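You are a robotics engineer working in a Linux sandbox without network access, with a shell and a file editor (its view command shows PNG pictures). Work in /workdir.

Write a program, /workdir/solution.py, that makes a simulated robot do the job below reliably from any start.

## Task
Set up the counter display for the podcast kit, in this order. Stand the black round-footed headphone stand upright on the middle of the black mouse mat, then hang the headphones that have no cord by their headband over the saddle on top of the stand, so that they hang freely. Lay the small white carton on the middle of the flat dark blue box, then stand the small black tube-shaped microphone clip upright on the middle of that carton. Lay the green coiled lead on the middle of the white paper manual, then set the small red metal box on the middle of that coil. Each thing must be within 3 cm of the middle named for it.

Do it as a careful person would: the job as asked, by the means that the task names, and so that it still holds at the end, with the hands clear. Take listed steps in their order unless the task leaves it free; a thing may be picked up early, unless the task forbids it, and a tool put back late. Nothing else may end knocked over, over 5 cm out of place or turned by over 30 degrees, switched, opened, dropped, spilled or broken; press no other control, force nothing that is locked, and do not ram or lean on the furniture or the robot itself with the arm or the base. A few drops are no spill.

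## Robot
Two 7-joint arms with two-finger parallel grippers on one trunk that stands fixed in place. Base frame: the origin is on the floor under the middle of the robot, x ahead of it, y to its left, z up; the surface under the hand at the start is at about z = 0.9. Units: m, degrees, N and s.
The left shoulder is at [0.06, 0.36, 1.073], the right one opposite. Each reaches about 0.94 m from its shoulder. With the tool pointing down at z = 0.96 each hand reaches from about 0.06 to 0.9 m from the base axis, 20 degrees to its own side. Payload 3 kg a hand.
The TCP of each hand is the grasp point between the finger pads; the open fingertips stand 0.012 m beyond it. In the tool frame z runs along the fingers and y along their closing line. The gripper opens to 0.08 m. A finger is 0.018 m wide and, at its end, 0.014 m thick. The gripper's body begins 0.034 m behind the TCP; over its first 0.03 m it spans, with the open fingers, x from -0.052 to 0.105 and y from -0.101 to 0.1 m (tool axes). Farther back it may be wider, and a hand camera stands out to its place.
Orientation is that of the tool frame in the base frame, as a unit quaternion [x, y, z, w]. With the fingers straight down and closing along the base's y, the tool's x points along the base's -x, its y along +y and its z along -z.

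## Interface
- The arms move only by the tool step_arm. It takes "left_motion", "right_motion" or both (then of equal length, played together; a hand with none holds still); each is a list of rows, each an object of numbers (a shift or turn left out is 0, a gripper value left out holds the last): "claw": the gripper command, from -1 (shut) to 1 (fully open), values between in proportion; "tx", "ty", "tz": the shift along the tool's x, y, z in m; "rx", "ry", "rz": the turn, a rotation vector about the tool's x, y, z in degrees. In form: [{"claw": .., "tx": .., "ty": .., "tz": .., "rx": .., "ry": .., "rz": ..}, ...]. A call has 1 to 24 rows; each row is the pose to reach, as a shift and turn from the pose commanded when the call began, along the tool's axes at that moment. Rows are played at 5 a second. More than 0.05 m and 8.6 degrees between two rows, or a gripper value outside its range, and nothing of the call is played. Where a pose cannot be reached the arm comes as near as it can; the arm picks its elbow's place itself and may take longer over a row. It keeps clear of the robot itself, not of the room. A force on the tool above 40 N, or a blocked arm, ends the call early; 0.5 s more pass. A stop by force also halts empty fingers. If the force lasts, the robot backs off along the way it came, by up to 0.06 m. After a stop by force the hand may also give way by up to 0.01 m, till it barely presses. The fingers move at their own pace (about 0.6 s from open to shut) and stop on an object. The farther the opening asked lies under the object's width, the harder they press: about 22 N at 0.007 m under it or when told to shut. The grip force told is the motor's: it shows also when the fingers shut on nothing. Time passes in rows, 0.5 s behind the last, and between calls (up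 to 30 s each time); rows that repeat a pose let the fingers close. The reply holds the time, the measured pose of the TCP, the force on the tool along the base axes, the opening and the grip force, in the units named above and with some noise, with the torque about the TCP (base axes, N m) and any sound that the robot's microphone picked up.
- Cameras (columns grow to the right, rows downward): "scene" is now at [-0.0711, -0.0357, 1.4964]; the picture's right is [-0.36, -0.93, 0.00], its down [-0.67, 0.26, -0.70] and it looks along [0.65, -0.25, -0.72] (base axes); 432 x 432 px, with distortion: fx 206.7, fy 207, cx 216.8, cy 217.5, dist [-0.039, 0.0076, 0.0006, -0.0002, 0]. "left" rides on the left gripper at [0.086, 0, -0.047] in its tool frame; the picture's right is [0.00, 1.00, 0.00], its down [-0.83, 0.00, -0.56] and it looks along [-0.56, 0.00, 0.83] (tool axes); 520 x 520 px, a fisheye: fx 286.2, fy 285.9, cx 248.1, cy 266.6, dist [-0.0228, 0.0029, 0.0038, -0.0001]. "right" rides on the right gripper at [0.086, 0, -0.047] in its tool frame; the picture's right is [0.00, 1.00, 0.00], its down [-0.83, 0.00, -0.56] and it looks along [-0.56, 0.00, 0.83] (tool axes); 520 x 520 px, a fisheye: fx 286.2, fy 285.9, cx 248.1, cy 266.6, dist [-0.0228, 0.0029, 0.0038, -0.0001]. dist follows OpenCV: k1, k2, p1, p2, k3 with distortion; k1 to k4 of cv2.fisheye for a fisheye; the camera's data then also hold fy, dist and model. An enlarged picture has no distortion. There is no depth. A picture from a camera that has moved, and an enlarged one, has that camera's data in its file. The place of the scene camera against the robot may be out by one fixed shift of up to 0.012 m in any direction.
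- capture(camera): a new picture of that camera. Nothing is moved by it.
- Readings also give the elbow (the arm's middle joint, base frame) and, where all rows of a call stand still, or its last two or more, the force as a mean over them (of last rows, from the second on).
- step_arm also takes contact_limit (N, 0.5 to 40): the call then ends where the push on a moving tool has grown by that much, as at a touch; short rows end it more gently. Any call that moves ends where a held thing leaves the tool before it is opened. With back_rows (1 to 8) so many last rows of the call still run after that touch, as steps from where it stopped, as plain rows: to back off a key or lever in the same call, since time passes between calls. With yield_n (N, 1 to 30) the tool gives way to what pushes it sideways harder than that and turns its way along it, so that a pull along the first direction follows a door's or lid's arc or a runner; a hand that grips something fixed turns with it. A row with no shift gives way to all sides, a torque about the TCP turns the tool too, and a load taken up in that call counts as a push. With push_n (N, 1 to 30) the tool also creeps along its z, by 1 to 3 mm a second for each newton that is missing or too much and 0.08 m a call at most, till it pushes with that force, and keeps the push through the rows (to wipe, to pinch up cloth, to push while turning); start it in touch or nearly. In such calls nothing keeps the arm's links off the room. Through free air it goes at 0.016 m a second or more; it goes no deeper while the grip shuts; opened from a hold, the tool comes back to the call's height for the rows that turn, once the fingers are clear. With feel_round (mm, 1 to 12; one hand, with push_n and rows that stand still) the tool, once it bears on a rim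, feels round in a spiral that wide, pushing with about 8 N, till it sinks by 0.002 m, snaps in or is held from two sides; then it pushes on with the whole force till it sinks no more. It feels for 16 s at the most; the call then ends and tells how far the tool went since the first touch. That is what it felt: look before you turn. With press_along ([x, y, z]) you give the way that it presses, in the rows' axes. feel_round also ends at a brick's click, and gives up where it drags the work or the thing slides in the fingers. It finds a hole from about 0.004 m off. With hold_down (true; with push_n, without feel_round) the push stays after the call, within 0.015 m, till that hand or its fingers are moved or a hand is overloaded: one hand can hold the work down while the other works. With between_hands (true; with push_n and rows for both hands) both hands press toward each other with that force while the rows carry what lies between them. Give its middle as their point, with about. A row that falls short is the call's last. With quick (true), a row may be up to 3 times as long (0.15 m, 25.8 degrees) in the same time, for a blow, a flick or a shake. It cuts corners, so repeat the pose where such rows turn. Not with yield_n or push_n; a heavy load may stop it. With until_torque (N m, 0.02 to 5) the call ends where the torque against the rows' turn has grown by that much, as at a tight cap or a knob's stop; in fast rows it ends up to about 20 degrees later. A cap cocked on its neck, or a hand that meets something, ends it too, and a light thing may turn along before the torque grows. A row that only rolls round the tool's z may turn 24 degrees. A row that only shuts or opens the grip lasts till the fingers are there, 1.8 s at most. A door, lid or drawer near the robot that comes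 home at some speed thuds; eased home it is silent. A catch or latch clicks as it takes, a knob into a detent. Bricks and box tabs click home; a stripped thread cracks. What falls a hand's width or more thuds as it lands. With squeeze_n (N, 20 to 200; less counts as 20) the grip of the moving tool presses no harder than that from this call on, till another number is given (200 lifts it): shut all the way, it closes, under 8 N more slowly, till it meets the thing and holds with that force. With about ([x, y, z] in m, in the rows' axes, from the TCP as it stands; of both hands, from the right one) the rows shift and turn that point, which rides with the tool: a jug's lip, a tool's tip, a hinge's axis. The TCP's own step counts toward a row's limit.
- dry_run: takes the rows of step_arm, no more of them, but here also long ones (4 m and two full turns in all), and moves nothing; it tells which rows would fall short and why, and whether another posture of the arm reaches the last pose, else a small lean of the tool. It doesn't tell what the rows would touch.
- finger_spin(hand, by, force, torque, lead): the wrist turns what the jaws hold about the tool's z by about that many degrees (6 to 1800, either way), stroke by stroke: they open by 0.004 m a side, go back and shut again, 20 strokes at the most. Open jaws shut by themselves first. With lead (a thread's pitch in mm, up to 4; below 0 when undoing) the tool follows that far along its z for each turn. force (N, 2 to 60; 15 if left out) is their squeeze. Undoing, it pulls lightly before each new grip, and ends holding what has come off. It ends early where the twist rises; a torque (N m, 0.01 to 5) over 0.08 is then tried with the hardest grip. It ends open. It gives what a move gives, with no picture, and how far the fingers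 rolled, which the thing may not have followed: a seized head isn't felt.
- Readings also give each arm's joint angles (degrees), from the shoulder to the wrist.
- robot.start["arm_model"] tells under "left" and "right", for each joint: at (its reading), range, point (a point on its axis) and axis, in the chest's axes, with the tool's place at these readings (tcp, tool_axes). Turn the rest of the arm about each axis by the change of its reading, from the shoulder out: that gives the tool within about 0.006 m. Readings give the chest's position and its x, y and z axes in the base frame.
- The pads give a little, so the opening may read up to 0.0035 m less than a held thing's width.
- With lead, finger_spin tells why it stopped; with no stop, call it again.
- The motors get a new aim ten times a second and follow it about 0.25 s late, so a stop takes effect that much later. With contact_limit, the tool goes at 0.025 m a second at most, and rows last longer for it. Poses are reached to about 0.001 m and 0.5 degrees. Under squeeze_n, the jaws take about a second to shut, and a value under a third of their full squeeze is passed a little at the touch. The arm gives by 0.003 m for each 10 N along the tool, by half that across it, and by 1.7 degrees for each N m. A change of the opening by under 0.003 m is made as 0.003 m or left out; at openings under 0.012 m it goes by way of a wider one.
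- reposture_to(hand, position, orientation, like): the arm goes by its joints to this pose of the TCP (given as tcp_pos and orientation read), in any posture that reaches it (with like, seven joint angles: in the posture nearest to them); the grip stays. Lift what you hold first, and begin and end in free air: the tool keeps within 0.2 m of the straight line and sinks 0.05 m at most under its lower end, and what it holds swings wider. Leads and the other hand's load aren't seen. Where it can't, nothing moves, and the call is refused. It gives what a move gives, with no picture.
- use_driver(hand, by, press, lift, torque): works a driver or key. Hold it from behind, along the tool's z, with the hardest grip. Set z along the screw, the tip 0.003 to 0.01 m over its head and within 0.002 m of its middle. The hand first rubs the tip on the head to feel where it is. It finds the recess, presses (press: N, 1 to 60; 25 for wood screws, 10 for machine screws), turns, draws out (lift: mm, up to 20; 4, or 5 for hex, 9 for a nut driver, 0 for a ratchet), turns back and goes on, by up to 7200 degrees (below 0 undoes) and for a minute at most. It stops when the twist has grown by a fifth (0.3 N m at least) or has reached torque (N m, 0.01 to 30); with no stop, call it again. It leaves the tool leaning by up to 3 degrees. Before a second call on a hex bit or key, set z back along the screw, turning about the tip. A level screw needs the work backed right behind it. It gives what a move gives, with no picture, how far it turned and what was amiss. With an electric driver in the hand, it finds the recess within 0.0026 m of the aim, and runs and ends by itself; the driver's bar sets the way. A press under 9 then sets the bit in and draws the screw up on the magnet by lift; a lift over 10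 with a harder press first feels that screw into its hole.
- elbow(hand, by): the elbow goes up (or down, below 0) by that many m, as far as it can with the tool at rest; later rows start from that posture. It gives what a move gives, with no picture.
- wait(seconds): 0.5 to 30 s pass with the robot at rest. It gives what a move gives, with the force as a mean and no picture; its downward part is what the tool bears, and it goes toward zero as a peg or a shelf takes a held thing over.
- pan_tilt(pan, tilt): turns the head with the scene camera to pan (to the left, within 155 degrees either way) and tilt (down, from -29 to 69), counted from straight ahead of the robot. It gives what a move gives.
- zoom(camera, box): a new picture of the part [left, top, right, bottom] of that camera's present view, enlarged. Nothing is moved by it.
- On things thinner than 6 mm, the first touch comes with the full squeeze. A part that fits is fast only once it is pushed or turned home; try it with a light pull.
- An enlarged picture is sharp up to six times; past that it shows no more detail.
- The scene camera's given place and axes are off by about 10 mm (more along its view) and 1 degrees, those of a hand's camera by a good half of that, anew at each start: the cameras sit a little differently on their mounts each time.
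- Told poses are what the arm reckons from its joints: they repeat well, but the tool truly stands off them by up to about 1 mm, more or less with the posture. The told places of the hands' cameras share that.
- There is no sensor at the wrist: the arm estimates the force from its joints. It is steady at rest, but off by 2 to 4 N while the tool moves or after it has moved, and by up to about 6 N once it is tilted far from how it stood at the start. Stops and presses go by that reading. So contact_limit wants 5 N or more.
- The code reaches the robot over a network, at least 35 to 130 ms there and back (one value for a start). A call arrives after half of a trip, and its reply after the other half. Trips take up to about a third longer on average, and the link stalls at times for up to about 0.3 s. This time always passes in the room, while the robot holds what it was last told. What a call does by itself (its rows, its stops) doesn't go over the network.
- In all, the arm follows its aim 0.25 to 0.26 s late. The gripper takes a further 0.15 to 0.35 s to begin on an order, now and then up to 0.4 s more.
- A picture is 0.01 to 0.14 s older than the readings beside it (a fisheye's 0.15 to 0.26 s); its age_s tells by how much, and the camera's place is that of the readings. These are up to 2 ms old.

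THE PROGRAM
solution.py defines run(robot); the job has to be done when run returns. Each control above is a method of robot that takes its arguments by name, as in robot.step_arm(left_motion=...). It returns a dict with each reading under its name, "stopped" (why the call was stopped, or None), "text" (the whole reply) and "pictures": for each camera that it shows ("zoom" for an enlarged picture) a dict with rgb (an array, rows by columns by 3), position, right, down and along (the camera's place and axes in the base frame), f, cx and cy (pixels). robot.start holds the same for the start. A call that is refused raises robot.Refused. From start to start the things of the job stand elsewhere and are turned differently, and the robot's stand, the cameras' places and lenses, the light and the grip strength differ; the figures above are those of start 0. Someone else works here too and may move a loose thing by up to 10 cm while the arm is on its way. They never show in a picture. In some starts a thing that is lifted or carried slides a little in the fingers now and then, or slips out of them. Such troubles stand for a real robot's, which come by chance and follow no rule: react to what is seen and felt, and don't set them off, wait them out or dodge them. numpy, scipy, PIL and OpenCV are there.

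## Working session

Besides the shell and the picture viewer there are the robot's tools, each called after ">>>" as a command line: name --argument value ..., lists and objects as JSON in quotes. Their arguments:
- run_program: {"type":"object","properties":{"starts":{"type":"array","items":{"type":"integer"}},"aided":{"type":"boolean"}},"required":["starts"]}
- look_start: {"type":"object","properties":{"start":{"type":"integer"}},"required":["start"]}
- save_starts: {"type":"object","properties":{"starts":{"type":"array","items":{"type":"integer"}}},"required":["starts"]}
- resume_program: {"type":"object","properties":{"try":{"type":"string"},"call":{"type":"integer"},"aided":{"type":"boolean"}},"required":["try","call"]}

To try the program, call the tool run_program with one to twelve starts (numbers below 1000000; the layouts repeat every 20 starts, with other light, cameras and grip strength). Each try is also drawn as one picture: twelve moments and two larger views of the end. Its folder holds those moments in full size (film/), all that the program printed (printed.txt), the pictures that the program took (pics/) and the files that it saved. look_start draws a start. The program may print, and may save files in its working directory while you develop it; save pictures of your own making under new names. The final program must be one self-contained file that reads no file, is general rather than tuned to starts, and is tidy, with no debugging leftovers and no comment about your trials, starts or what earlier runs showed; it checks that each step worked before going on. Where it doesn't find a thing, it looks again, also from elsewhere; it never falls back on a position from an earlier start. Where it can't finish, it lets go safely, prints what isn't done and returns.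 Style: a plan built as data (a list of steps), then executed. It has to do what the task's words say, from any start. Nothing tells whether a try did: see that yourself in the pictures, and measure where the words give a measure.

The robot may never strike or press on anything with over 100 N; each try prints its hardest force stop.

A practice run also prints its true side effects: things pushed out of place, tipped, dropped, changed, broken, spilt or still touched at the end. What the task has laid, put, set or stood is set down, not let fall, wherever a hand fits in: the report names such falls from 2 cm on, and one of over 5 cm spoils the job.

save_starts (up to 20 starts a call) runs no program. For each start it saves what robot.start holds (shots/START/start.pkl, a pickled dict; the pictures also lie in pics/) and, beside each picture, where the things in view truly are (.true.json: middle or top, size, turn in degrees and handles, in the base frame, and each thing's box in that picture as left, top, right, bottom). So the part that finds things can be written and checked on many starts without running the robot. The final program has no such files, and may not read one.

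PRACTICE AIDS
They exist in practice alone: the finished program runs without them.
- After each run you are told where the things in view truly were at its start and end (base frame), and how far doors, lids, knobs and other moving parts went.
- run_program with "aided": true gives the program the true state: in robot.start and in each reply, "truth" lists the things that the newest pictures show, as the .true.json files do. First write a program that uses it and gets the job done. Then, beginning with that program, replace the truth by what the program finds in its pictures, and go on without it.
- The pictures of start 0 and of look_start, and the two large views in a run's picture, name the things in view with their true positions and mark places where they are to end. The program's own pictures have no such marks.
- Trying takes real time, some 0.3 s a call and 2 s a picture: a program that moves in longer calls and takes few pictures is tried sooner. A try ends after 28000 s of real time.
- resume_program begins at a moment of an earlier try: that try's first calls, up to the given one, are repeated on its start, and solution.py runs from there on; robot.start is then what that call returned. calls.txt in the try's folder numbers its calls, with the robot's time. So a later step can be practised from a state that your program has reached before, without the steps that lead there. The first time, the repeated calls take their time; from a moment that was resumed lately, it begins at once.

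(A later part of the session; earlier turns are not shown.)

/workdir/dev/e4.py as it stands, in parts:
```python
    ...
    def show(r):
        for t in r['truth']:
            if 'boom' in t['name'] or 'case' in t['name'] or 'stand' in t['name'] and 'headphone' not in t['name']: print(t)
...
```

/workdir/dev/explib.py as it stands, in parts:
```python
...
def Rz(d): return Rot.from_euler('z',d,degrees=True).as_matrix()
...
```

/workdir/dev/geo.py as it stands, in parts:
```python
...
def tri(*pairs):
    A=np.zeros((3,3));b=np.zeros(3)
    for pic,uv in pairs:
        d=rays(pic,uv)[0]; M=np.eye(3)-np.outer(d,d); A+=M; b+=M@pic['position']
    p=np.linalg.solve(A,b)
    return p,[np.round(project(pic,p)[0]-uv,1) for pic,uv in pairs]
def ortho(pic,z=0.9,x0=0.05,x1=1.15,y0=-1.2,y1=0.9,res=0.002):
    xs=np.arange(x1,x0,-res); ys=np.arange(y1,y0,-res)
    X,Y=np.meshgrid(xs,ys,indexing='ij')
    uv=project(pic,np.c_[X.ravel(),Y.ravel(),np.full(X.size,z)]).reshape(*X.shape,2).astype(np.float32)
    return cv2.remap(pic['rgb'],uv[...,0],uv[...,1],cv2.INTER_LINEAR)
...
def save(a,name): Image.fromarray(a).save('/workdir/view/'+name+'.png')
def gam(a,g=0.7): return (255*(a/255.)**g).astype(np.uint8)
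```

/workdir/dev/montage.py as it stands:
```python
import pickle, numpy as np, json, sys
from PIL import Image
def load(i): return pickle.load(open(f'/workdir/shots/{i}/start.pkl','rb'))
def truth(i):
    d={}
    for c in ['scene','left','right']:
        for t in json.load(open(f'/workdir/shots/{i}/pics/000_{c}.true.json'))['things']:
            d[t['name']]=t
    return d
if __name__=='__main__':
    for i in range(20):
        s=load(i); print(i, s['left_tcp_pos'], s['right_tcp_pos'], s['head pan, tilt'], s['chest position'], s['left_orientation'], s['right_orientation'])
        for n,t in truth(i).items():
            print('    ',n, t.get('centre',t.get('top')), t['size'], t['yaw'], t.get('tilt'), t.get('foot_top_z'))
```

View /workdir/view/a.png

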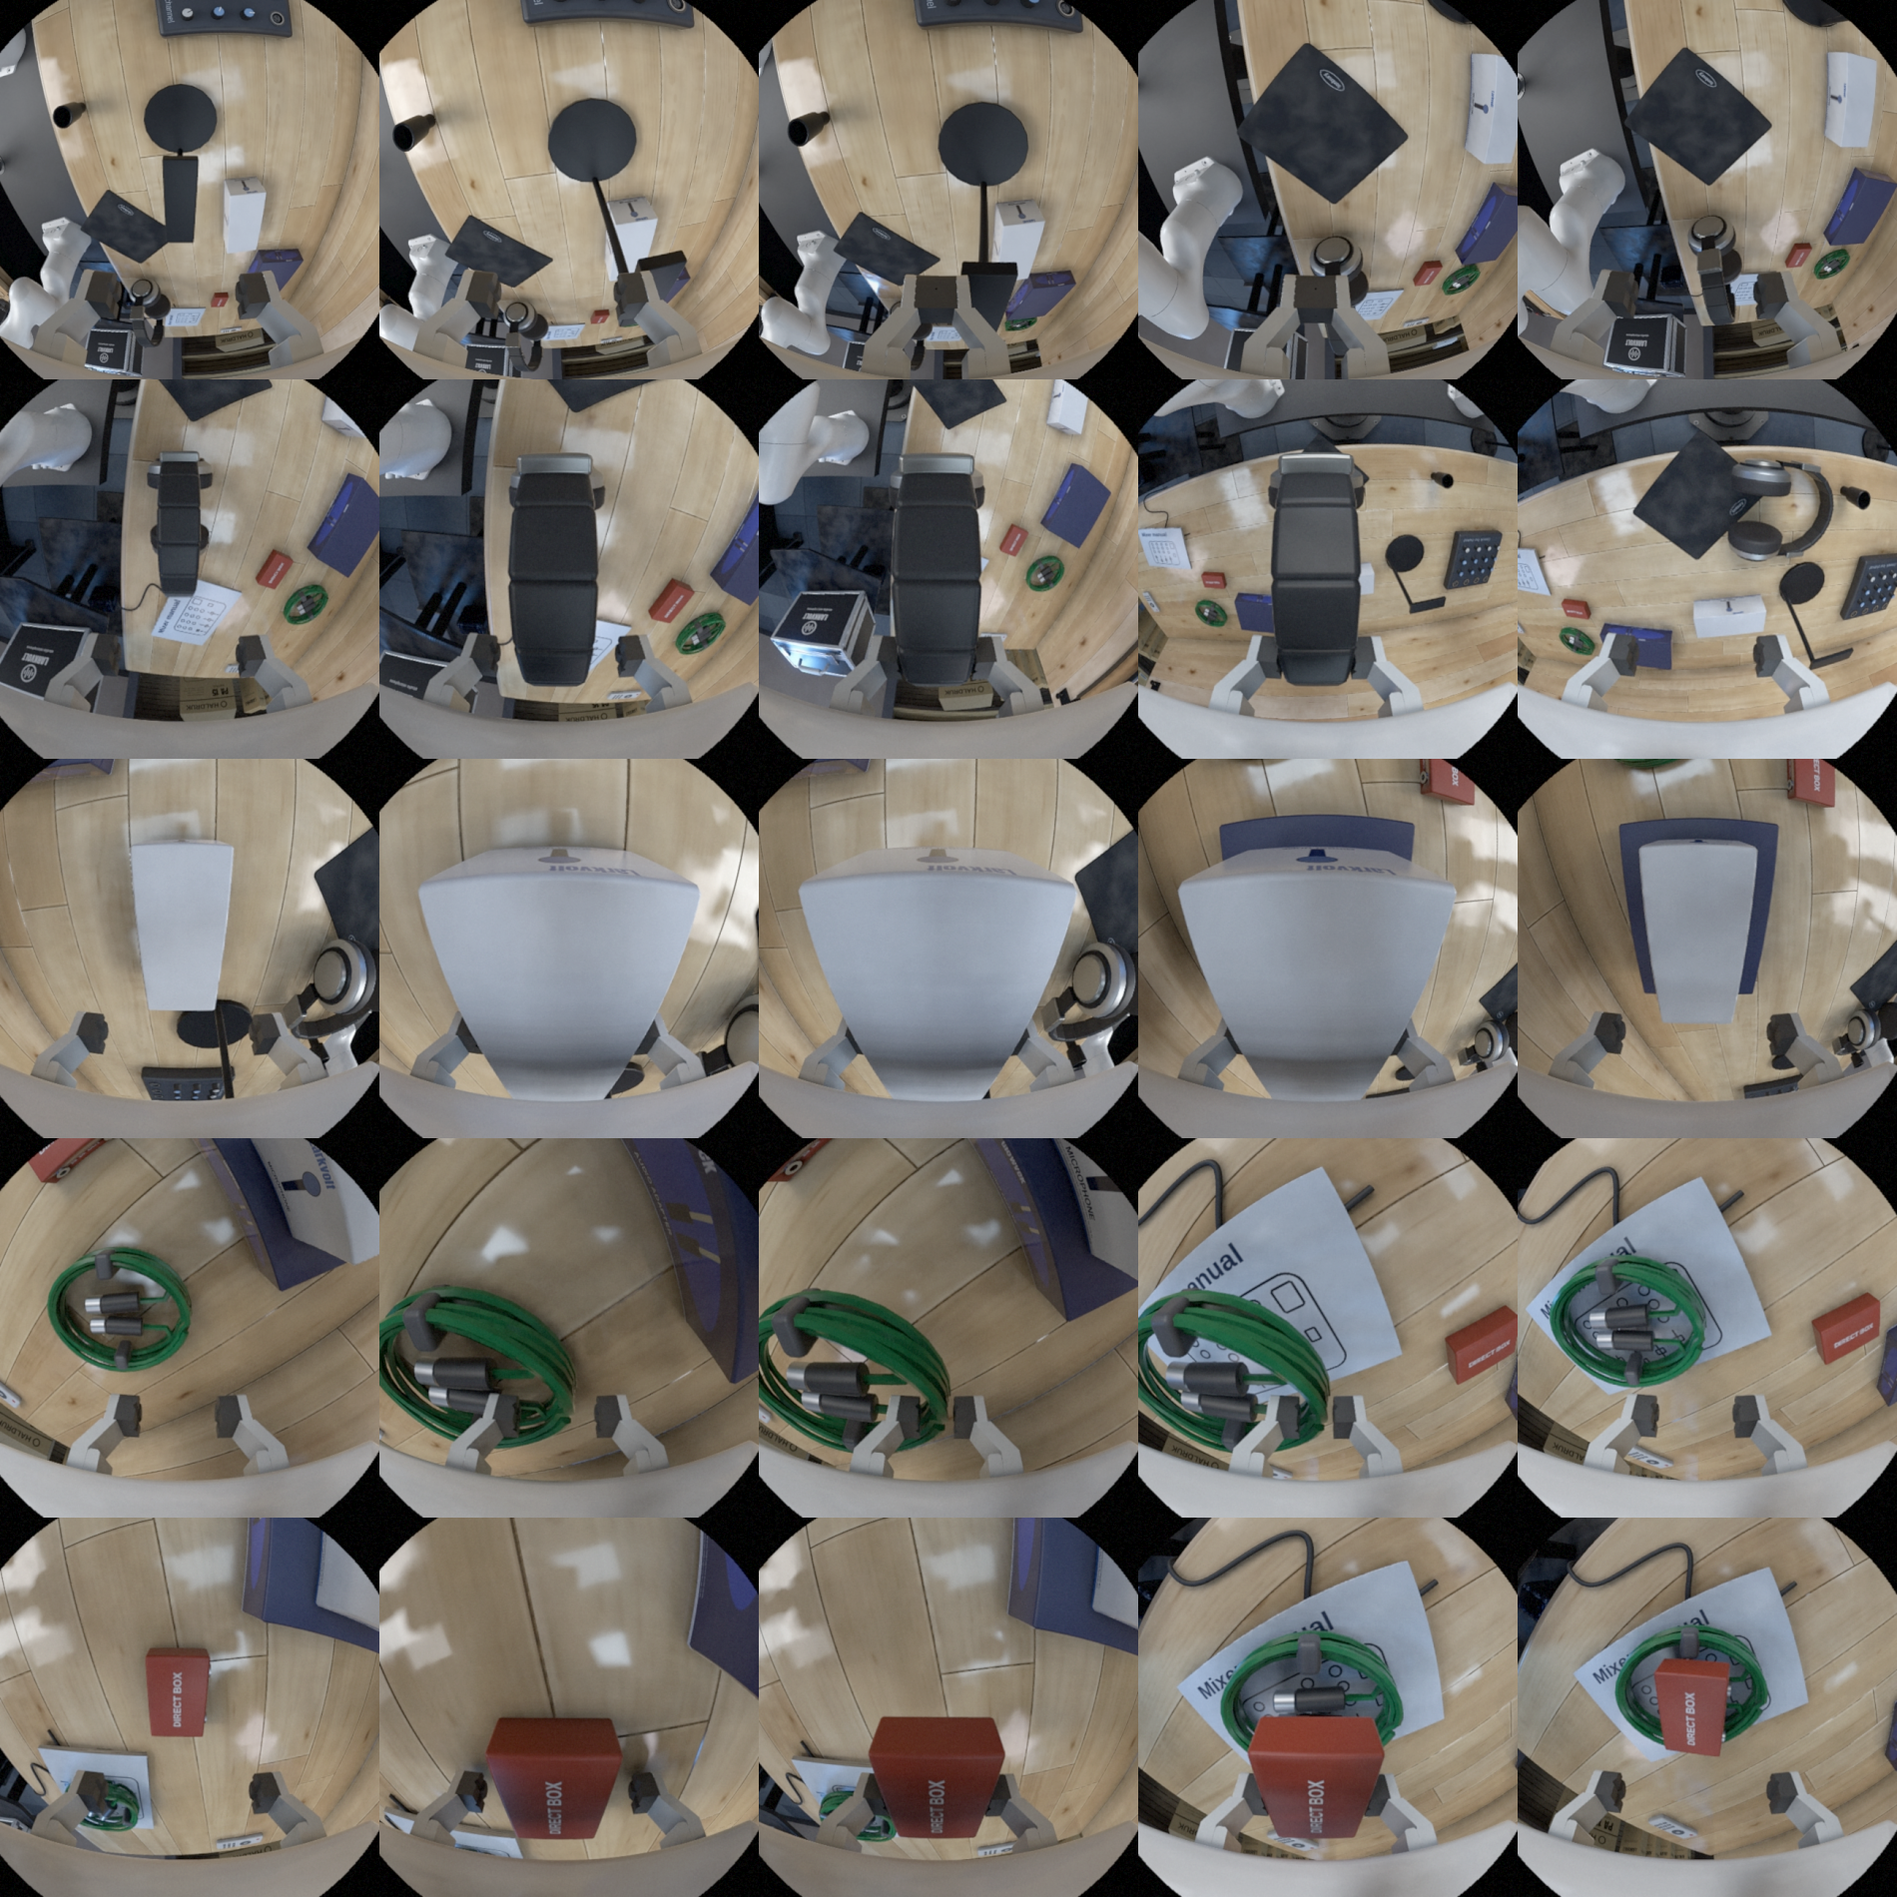

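```bash
mkdir -p /workdir/dev/parts; cd /workdir/dev/parts; cat > p1_geometry.py <<'E'
"""Sets up the counter display for the podcast kit.

The job is the list PLAN at the end of this file. Every thing is known by a simple solid model and
a colour; its pose is found by fitting the model's outline to pictures. Every transfer is planned
against these models, looked at from close by, made by touch, and checked before the next one.
Units are metres and degrees; a pose is a 4 x 4 matrix in the robot's base frame.
"""
import itertools
import time
from dataclasses import dataclass, field

import cv2
import numpy as np
from scipy.spatial.transform import Rotation

# ------------------------------------------------------------------------------------------------
# Geometry
# ------------------------------------------------------------------------------------------------


def shift(x=0.0, y=0.0, z=0.0):
    pose = np.eye(4)
    pose[:3, 3] = x, y, z
    return pose


def turn(axis, degrees):
    i, j = {"x": (1, 2), "y": (2, 0), "z": (0, 1)}[axis]
    cos, sin = np.cos(np.radians(degrees)), np.sin(np.radians(degrees))
    pose = np.eye(4)
    pose[[i, i, j, j], [i, j, i, j]] = cos, -sin, sin, cos
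    return pose


def moved(pose, by):
    """The pose shifted along the base axes."""
    result = pose.copy()
    result[..., :3, 3] += by
    return result


def inverse(pose):
    return np.linalg.inv(pose)


def carry(pose, points):
    """Points (n, 3) taken through one pose or through an array of poses."""
    return points @ np.swapaxes(pose[..., :3, :3], -1, -2) + pose[..., None, :3, 3]


def length(vectors):
    return np.sqrt(np.einsum("...i,...i->...", vectors, vectors))


def unit(vectors):
    return vectors / np.maximum(length(vectors), 1e-12)[..., None]


def rotation_vector(matrices):
    flat = Rotation.from_matrix(matrices.reshape(-1, 3, 3)).as_rotvec()
    return flat.reshape(matrices.shape[:-1])


def rotation_matrix(vectors):
    return Rotation.from_rotvec(vectors.reshape(-1, 3)).as_matrix().reshape(vectors.shape + (3,))


def between(start, end, share):
    """The pose that lies this share of the way from start to end."""
    swing = rotation_vector(np.swapaxes(start[..., :3, :3], -1, -2) @ end[..., :3, :3])
    result = start + (end - start) * share
    result[..., :3, :3] = start[..., :3, :3] @ rotation_matrix(swing * share)
    return result


def gap(start, end):
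    """Distance and angle between two poses."""
    trace = np.einsum("...ij,...ij->...", start[..., :3, :3], end[..., :3, :3])
    return (length(end[..., :3, 3] - start[..., :3, 3]),
            np.degrees(np.arccos(np.clip((trace - 1) / 2, -1, 1))))


def heading(pose):
    return np.degrees(np.arctan2(pose[1, 0], pose[0, 0]))


def tilt(pose):
    return np.degrees(np.arccos(np.clip(pose[2, 2], -1, 1)))


def ramp(values, zero, one):
    return np.clip((values - zero) / (one - zero), 0, 1)


class Part:
    """A box or a cylinder (about its z axis), centred on its frame."""

    def __init__(self, size, frame, is_round=False):
        self.half, self.frame, self.is_round = np.array(size) / 2, frame, is_round
        self.back = inverse(frame)
        sides = (24 if size[0] > 0.03 else 12) if is_round else 4
        angles = (np.arange(sides) + 0.5) * 2 * np.pi / sides
        ring = np.c_[np.cos(angles), np.sin(angles), np.zeros(sides)] * self.half
        ring *= 1 if is_round else np.sqrt(2)
        up = np.array([0, 0, 1.0])
        following = np.roll(ring, -1, 0)
        walls = unit(np.cross(following - ring, up))
        rise = up * self.half[2]
        self.edges = []
        for a, b, wall, before in zip(ring, following, walls, np.roll(walls, 1, 0)):
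            self.edges += [(a + rise, b + rise, wall, up), (a - rise, b - rise, wall, -up),
                           (a - rise, a + rise, wall, before)]
        self.normals = np.vstack([walls, up, -up]) @ frame[:3, :3].T
        self.offsets = (np.r_[(walls * ring).sum(1), self.half[2], self.half[2]]
                        + self.normals @ frame[:3, 3])

    def distance(self, points):
        local = np.abs(carry(self.back, points))
        if self.is_round:
            beyond = np.c_[np.hypot(local[:, 0], local[:, 1]), local[:, 2]] - self.half[1:]
        else:
            beyond = local - self.half
        return length(np.maximum(beyond, 0)) + np.minimum(beyond.max(1), 0)

    def depth(self, origin, rays):
        """How far each ray runs before it enters this part; infinite where it misses."""
        slope = self.normals @ rays.T
        slope[slope == 0] = 1e-12
        reach = (self.offsets - self.normals @ origin)[:, None] / slope
        enter = np.where(slope < 0, reach, 0).max(0)
        leave = np.where(slope > 0, reach, np.inf).min(0)
        return np.where(enter < leave, enter, np.inf)


def block(size, centre, lean=0.0):
    return Part(size, shift(*centre) @ turn("y", lean))


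def drum(diameter, height, centre, along="z"):
    axis = {"x": turn("y", 90), "y": turn("x", 90), "z": np.eye(4)}[along]
    return Part((diameter, diameter, height), shift(*centre) @ axis, is_round=True)


def span(low, high):
    """A box given by two opposite corners."""
    low, high = np.array(low, float), np.array(high, float)
    return block(np.abs(high - low), (low + high) / 2)


class Solid:
    """A rigid union of parts, with sample points along their edges."""

    def __init__(self, parts, spacing=0.005):
        self.parts = parts
        samples, corners = [], []
        for part in parts:
            axes, origin = part.frame[:3, :3], part.frame[:3, 3]
            for a, b, first, second in part.edges:
                count = max(1, round(length(b - a) / spacing))
                corners += [axes @ a + origin, axes @ b + origin]
                rest = [axes @ unit(b - a), axes @ first, axes @ second]
                samples += [[axes @ (a + (b - a) * (i + 0.5) / count) + origin] + rest
                            for i in range(count)]
        self.points, self.tangents, self.first, self.second = np.swapaxes(samples, 0, 1)
        self.corners = np.array(corners)
        low, high = self.corners.min(0), self.corners.max(0)
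        self.centre, self.half = (low + high) / 2, (high - low) / 2
        self.radius = length(self.corners - self.centre).max()
        self.skin = thinned(np.vstack([self.corners, self.points]), 0.016)

    def distance(self, points, exact_within=0.05):
        """Signed distance of points from the solid; only a lower bound where they are far off."""
        result = length(np.maximum(np.abs(points - self.centre) - self.half, 0))
        near = result < exact_within
        if near.any():
            result[near] = np.min([part.distance(points[near]) for part in self.parts], 0)
        return result

    def depth(self, pose, origin, rays):
        """How far rays of the base frame run before they meet the solid at this pose."""
        origin, rays = (origin - pose[:3, 3]) @ pose[:3, :3], rays @ pose[:3, :3]
        result = np.full(len(rays), np.inf)
        near = length(np.cross(self.centre - origin, rays)) < self.radius
        if near.any():
            result[near] = np.min([part.depth(origin, rays[near]) for part in self.parts], 0)
        return result


def thinned(points, cell):
    """One of the points for each cell of a grid, the earliest."""
    return points[np.unique(np.floor(points / cell), axis=0, return_index=True)[1]]


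E
cat > p3_vision.py <<'E'
# ------------------------------------------------------------------------------------------------
# Vision
# ------------------------------------------------------------------------------------------------

COARSE = 4  # pixels per cell of the masks of a picture


def colour_maps(rgb):
    """For each colour, how well each pixel fits it (0 to 1), judged against the counter's wood."""
    image = cv2.GaussianBlur(rgb.astype(np.float32), (0, 0), 0.7)
    sample = image[::3, ::3].reshape(-1, 3)
    red, green, blue = sample.T
    wooden = (red > 1.12 * blue) & (green > 50) & (green > 0.75 * red) & (green < 1.08 * red)
    wood = np.median(sample[wooden], 0) if wooden.sum() > 200 else np.float32([145, 130, 105])
    relative = image / wood
    light = relative.mean(2)
    red, green, blue = np.moveaxis(np.log(relative + 0.04), 2, 0)
    maps = {
        "blue": ramp(1.5 * blue - 0.5 * red - green, 0.75, 1.05) * ramp(relative[..., 2], 0.3, 0.45),
        "green": ramp(green - (red + blue) / 2, 0.06, 0.3),
        "red": ramp(red - green, 0.2, 0.5),
        "white": ramp(blue - red, 0.15, 0.5) * ramp(light, 0.55, 0.9),
    }
    plain = (1 - maps["blue"]) * (1 - maps["green"]) * (1 - maps["red"])
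    maps["dark"] = ramp(relative[..., 0], 0.65, 0.3) * plain
    maps["wood"] = ramp(blue - red, 0.4, 0.25) * ramp(light, 0.4, 0.6) * plain
    return {name: values.astype(np.float32) for name, values in maps.items()}


def sample_at(image, pixels):
    """Interpolated values of an image at pixels (rows, columns, 2); zero outside it."""
    return cv2.remap(image, pixels.astype(np.float32), None, cv2.INTER_LINEAR)


class View:
    """A picture with its camera. `mount` is the camera's learnt offset, shared by its pictures."""

    def __init__(self, picture, camera, mount):
        self.picture, self.camera, self.mount = picture, camera, mount
        self.maps = colour_maps(picture["rgb"])
        self.size = np.array(picture["rgb"].shape[1::-1])
        self.focal = np.array([picture["f"], picture.get("fy", picture["f"])])
        self.middle = np.array([picture["cx"], picture["cy"]])
        self.update()
        columns, rows = (np.arange(COARSE / 2 - 0.5, n, COARSE) for n in self.size)
        self.cells = np.stack(np.meshgrid(columns, rows), -1)
        self.local_rays = self.unproject(self.cells.reshape(-1, 2))
        self.clear = np.ones(self.cells.shape[:2], np.float32)
        self.hide(self.local_rays[:, 2] < np.cos(np.radians(LENS_HALF_ANGLE)))

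    def update(self):
        told = np.array([self.picture[key] for key in ("right", "down", "along")], float)
        self.position = self.picture["position"] + self.mount[:3] @ told
        self.axes = rotation_matrix(self.mount[3:]).T @ told

    def distort(self, local):
        model, k = self.picture.get("model"), self.picture.get("dist")
        if model == "fisheye":
            radius = np.maximum(length(local[..., :2]), 1e-9)
            angle = np.arctan2(radius, local[..., 2])
            scale = angle * np.polyval([k[3], k[2], k[1], k[0], 1], angle ** 2) / radius
            return local[..., :2] * scale[..., None]
        flat = np.clip(local[..., :2] / np.maximum(local[..., 2:], 1e-6), -3, 3)
        if model == "radial":
            return flat * np.polyval([k[4], k[1], k[0], 1], length(flat) ** 2)[..., None]
        return flat

    def project(self, points):
        return self.middle + self.focal * self.distort((points - self.position) @ self.axes.T)

    def unproject(self, pixels):
        """Unit rays in the camera's axes through these pixels."""
        flat = (pixels - self.middle) / self.focal
        angles = np.linspace(0, 1.5 if self.picture.get("model") == "fisheye" else 1.2, 300)
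        radii = self.distort(np.c_[np.sin(angles), 0 * angles, np.cos(angles)])[:, 0]
        angle = np.interp(length(flat), np.maximum.accumulate(radii), angles)
        return np.c_[unit(flat) * np.sin(angle)[:, None], np.cos(angle)]

    @property
    def rays(self):
        return self.local_rays @ self.axes

    def hide(self, cells):
        """Marks cells, and those next to them, as telling nothing about the counter."""
        covered = cells.reshape(self.clear.shape).astype(np.uint8)
        self.clear[cv2.dilate(covered, np.ones((3, 3))) > 0] = 0

    def cell_values(self, cells, pixels):
        return sample_at(cells, (pixels + 0.5) / COARSE - 0.5)

    def shows(self, points):
        return self.cell_values(self.clear, self.project(points)[None])[0] > 0.5


@dataclass
class Outline:
    """Sample points on a thing's outline in one view, with the way out of it in the picture."""
    view: View
    points: np.ndarray
    outward: np.ndarray
    contrasted: np.ndarray


class Vision:
    """Finds things in views, given what is known of the other things and of the counter."""

    def __init__(self, world):
        self.world = world

    def confusing(self, thing, view, rays):
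        """Which rays end on something else that has the thing's colour."""
        result = np.zeros(len(rays), bool)
        for other in self.world.others(thing):
            if other.kind.colour == thing.kind.colour:
                result |= np.isfinite(other.kind.solid.depth(other.pose, view.position, rays))
        if thing.kind.colour in ("dark", "white"):
            result |= ~self.world.ends_on_counter(view.position, rays)
        return result

    def outline(self, thing, pose, view):
        """The part of the thing's outline that this view should show."""
        solid = thing.kind.look
        sight = solid.points - (view.position - pose[:3, 3]) @ pose[:3, :3]
        on_rim = (sight * solid.first).sum(1) * (sight * solid.second).sum(1) < 0
        if not on_rim.any():
            return None
        points = carry(pose, solid.points[on_rim])
        normal = unit(np.cross(sight[on_rim], solid.tangents[on_rim]))
        normal *= np.sign((normal * (solid.first + solid.second)[on_rim]).sum(1))[:, None]
        normal = normal @ pose[:3, :3].T
        distance = length(points - view.position)
        margin = 0.0015 + 2 * distance / view.focal[0]
        rays = unit(points + normal * margin[:, None] - view.position)
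        keep = view.shows(points) & np.isinf(solid.depth(pose, view.position, rays))
        for other in self.world.others(thing):
            keep &= other.kind.solid.depth(other.pose, view.position, rays) > distance - 0.004
        if keep.sum() < 3:
            return None
        points, normal, rays = points[keep], normal[keep], rays[keep]
        pixels = view.project(points)
        along = unit(view.project(points + 1e-4 * np.cross(normal, rays)) - pixels)
        outward = along[:, ::-1] * [1, -1]
        outward *= np.sign((outward * (view.project(points + 1e-4 * normal) - pixels)).sum(1))[:, None]
        return Outline(view, points, outward, ~self.confusing(thing, view, rays))

    @staticmethod
    def match(outline, colour, reach):
        """For each point: pixels to the best edge within reach, its strength, pixels a metre."""
        view = outline.view
        scale = view.focal[0] / length(outline.points - view.position)
        limit = np.minimum(reach * scale + 1.5, 45)[:, None]
        shares = np.linspace(-1, 1, 31)
        steps, wing = limit * shares, np.maximum(limit / 12, 1.5 + 0.0005 * scale[:, None])
        pixels = view.project(outline.points)[:, None]

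        def profile(offsets):
            return sample_at(view.maps[colour], pixels + offsets[..., None] * outline.outward[:, None])

        drop = profile(steps - wing) - profile(steps + wing)
        best = np.argmax(drop * (1 - 0.45 * np.abs(shares)), 1)[:, None]
        strength = np.take_along_axis(drop, best, 1)
        around = np.abs(steps - np.take_along_axis(steps, best, 1)) < 2 * wing
        weights = np.maximum(drop - 0.5 * strength, 0) * around + 1e-9
        return (steps * weights).sum(1) / weights.sum(1), strength[:, 0], scale

    def equations(self, thing, pose, view, reach):
        """Weighted linear equations for the step of the thing's pose and of the camera's mount."""
        outline = self.outline(thing, pose, view)
        if outline is None:
            return np.zeros((0, 6)), np.zeros((0, 6)), np.zeros(0)
        offset, strength, scale = self.match(outline, thing.kind.colour, reach)
        points, pixels = outline.points, view.project(outline.points)
        slope = np.stack([((view.project(points + 1e-5 * axis) - pixels) * outline.outward).sum(1)
                          for axis in np.eye(3)], 1) / 1e-5
        noise = 1 + 0.001 * scale
        robust = 1 + (offset / (0.7 + 0.35 * reach * scale)) ** 2
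        weight = (ramp(strength, 0.15, 0.7) * np.where(outline.contrasted, 1, 0.3)
                  / noise / np.sqrt(robust) / thing.kind.roughness)[:, None]
        of_thing = np.c_[slope, np.cross(points - thing.kind.middle(pose), slope)]
        of_camera = -np.c_[slope @ view.axes.T, np.cross(points - view.position, slope) @ view.axes.T]
        return of_thing * weight, of_camera * weight, offset * weight[:, 0]

    @staticmethod
    def prior(thing, pose, start, spread, axes):
        """Equations that hold a pose near its start, by the spread along and about these axes."""
        drift = np.r_[thing.kind.middle(pose) - thing.kind.middle(start),
                      rotation_vector(pose[:3, :3] @ start[:3, :3].T)]
        rows = np.kron(np.eye(2), axes.T) / np.r_[spread[:3], np.radians(spread[3:])][:, None]
        return rows, -rows @ drift

    @staticmethod
    def stepped(thing, pose, step):
        middle = thing.kind.middle(pose)
        swing = np.eye(4)
        swing[:3, :3] = rotation_matrix(step[3:])
        return shift(*(middle + step[:3])) @ swing @ shift(*-middle) @ pose

    def refine(self, thing, start, views, spread=None, axes=np.eye(3), reaches=REACHES):
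        """The pose near start whose outline fits the views best."""
        pose = start
        for reach in reaches:
            blocks = [self.equations(thing, pose, view, reach)[::2] for view in views]
            blocks.append(self.prior(thing, pose, start, spread or thing.kind.spread, axes))
            rows, values = np.vstack([b[0] for b in blocks]), np.hstack([b[1] for b in blocks])
            pose = self.stepped(thing, pose, np.linalg.solve(rows.T @ rows, rows.T @ values))
        return pose

    def calibrate(self, views):
        """Fits the poses of all things seen and the offsets of the cameras together."""
        things = self.world.others(None)
        starts = [self.world.levelled(thing) for thing in things]
        mounts = {view.camera: view.mount for view in views}
        slots = {key: slice(6 * i, 6 * i + 6)
                 for i, key in enumerate([thing.name for thing in things] + list(mounts))}
        for reach in (0.012, 0.01, 0.007, 0.005, 0.003, 0.003, 0.002):
            normal, right = np.zeros((6 * len(slots),) * 2), np.zeros(6 * len(slots))

            def add(values, blocks):
                for key, rows in blocks.items():
                    right[slots[key]] += rows.T @ values
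                    for other, other_rows in blocks.items():
                        normal[slots[key], slots[other]] += rows.T @ other_rows

            for thing, start in zip(things, starts):
                rows, values = self.prior(thing, thing.pose, start, thing.kind.spread, np.eye(3))
                add(values, {thing.name: rows})
                for view in views:
                    of_thing, of_camera, values = self.equations(thing, thing.pose, view, reach)
                    add(values, {thing.name: of_thing, view.camera: of_camera})
            for camera, mount in mounts.items():
                rows = np.diag(1 / MOUNT_SPREAD[camera])
                add(-rows @ mount, {camera: rows})
            step = np.linalg.solve(normal, right)
            for thing in things:
                thing.pose = self.stepped(thing, thing.pose, step[slots[thing.name]])
            for camera, mount in mounts.items():
                mount += step[slots[camera]]
            for view in views:
                view.update()

    def quality(self, thing, pose, views, slack=0.002):
        """The share of the outline that the views bear out, and how many points they test."""
        good = tested = 0.0
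        for view in views:
            outline = self.outline(thing, pose, view)
            if outline is None:
                continue
            _, strength, scale = self.match(outline, thing.kind.colour, slack * thing.kind.roughness)
            inside = view.project(outline.points) - outline.outward * (1.5 + 0.002 * scale)[:, None]
            filled = sample_at(view.maps[thing.kind.colour], inside[None])[0] > 0.25
            edged = strength > 0.25
            good += (edged & outline.contrasted).sum() + 0.25 * (~outline.contrasted & filled).sum()
            tested += outline.contrasted.sum() + (~outline.contrasted * np.where(filled, 0.3, 1)).sum()
        return good / (tested + 5), tested

    def evidence(self, thing, view):
        """An image that is 1 where the thing may be, -1 where it is not, 0 where nothing is told."""
        rays = view.rays
        told = ~self.confusing(thing, view, rays)
        for other in self.world.others(thing):
            if other.held_by:
                told &= np.isinf(other.kind.solid.depth(other.pose, view.position, rays))
        told = cv2.erode(told.reshape(view.clear.shape).astype(np.float32), np.ones((2, 2)))
        told = cv2.resize(told * view.clear, tuple(view.size))
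        return (2 * view.maps[thing.kind.colour] - 1) * told

    def candidates(self, thing, views, rest, level, bounds, count):
        """The likeliest poses of a thing that rests this way on this level, within the bounds."""
        solid, cell = thing.kind.look, thing.kind.search_cell
        reach = int((solid.radius + 0.02) / cell)
        xs, ys = (np.arange(low - reach * cell, high + reach * cell, cell) for low, high in bounds)
        grid = np.stack(np.meshgrid(xs, ys, [level], indexing="ij"), -1)[:, :, 0]
        images = [self.evidence(thing, view) for view in views]
        yaws = np.arange(0, thing.kind.period(rest), thing.kind.search_turn)
        scores = np.zeros((len(yaws),) + grid.shape[:2], np.float32)
        slices = thing.kind.slices(rest, reach)
        for height, template in slices:
            layer = sum(sample_at(image, view.project(grid + [0, 0, height]))
                        for image, view in zip(images, views)) / len(views) / len(slices)
            for score, yaw in zip(scores, yaws):
                spin = cv2.getRotationMatrix2D((reach, reach), float(yaw), 1)
                score += cv2.filter2D(layer, -1, cv2.warpAffine(template, spin, template.shape))
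        scores, grid = scores[:, reach:-reach, reach:-reach], grid[reach:-reach, reach:-reach]
        result, near = [], int(0.025 / cell)
        while len(result) < count and scores.size and scores.max() > 0.04:
            k, i, j = np.unravel_index(scores.argmax(), scores.shape)
            result.append((scores[k, i, j], shift(*grid[i, j]) @ turn("z", yaws[k]) @ rest))
            scores[np.arange(k - 2, k + 3) % len(yaws),
                   max(0, i - near):i + near + 1, max(0, j - near):j + near + 1] = 0
        return result


E
cat > /workdir/dev/shape0.py <<'E'
import sys; sys.path.insert(0,'/workdir/dev')
from geo import *
np.set_printoptions(precision=4,suppress=True,linewidth=200)
d=dict(pickle.load(open('/workdir/runs/003_start0/rec.pkl','rb')))
e=dict(pickle.load(open('/workdir/runs/007_start0/rec.pkl','rb')))
def loc(p,c,yaw): return (p-np.array([c[0],c[1],0.9]))@Rz(yaw)
S=(0.524,0.048)
for n,o in [('b',[('stand1',(308,430)),('saddle3',(332,272)),('saddle2',(236,193)),('saddle1',(228,249))]),('c',[('stand1',(305,460)),('saddle3',(326,316)),('saddle2',(317,213)),('saddle1',(333,262))]),('b low',[('stand1',(307,417)),('saddle3',(330,255)),('saddle1',(232,226))]),('post',[('stand1',(174,158)),('stand2',(243,193))])]:
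    p,er=tri(*[(d[k],uv) for k,uv in o]); print(n,loc(p,S,173),er)
# headphones: front face plane y=-0.018 seen in hp1
H=(0.371,-0.469)
def plane(pic,uv,yl):
    r=rays(pic,uv)@Rz(99); o=loc(pic['position'],H,99); return o+r*((yl-o[1])/r[:,1])[:,None]
print(plane(d['hp1'],[(228,364),(290,364),(226,372),(292,372),(168,346),(163,354),(130,317),(121,325),(352,347),(358,354),(391,317),(398,325),(86,292),(104,292),(100,243),(117,243),(413,292),(430,292)],0.018))
print(plane(d['hp1'],[(208,200),(161,200),(140,200),(125,195),(308,200),(355,200),(377,200),(393,195)],0.0))
save(grid([cv2.resize(gam(d['coil1']['rgb']),None,fx=1.6,fy=1.6),cv2.resize(gam(ortho(d['coil1'],0.922,0.655,0.825,-0.743,-0.573,0.0002)),None,fx=1,fy=1),cv2.resize(gam(load(0)['pictures']['right']['rgb'][320:520,320:520]),None,fx=4,fy=4)],3),'a')
E
python3 /workdir/dev/shape0.py
```

```text
b [ 0.014  -0.0216  0.2249] [array([-0.7, -3.4]), array([1. , 2.1]), array([-0.7, -1.4]), array([2.2, 3.7])]
c [-0.0118 -0.0219  0.225 ] [array([-0.2, -3.8]), array([1. , 1.5]), array([ 2.3, -1. ]), array([-0.9,  5. ])]
b low [ 0.0134 -0.0218  0.2182] [array([-0.1, -3.6]), array([1.9, 1.8]), array([1.4, 4.4])]
post [0.0007 0.0569 0.0127] [array([ 0.1, -0.3]), array([0.2, 0.3])]
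[[-0.0143  0.018   0.1958]
 [ 0.0131  0.018   0.1957]
 [-0.015   0.018   0.2004]
 [ 0.0138  0.018   0.2002]
 [-0.042   0.018   0.1854]
 [-0.0437  0.018   0.1902]
 [-0.0622  0.018   0.167 ]
 [-0.0656  0.018   0.1723]
 [ 0.0416  0.018   0.1855]
 [ 0.0438  0.018   0.1897]
 [ 0.0623  0.018   0.1662]
 [ 0.0648  0.018   0.1715]
 [-0.0869  0.018   0.1497]
 [-0.078   0.018   0.1497]
 [-0.0878  0.018   0.1105]
 [-0.0785  0.018   0.1105]
 [ 0.076   0.018   0.1486]
 [ 0.0845  0.018   0.1485]]
[[-0.0344  0.      0.0428]
 [-0.0647  0.      0.0431]
 [-0.0783  0.      0.0432]
 [-0.0889  0.      0.0375]
 [ 0.0303  0.      0.0423]
 [ 0.0607  0.      0.042 ]
 [ 0.075   0.      0.0419]
 [ 0.0862  0.      0.0361]]
```

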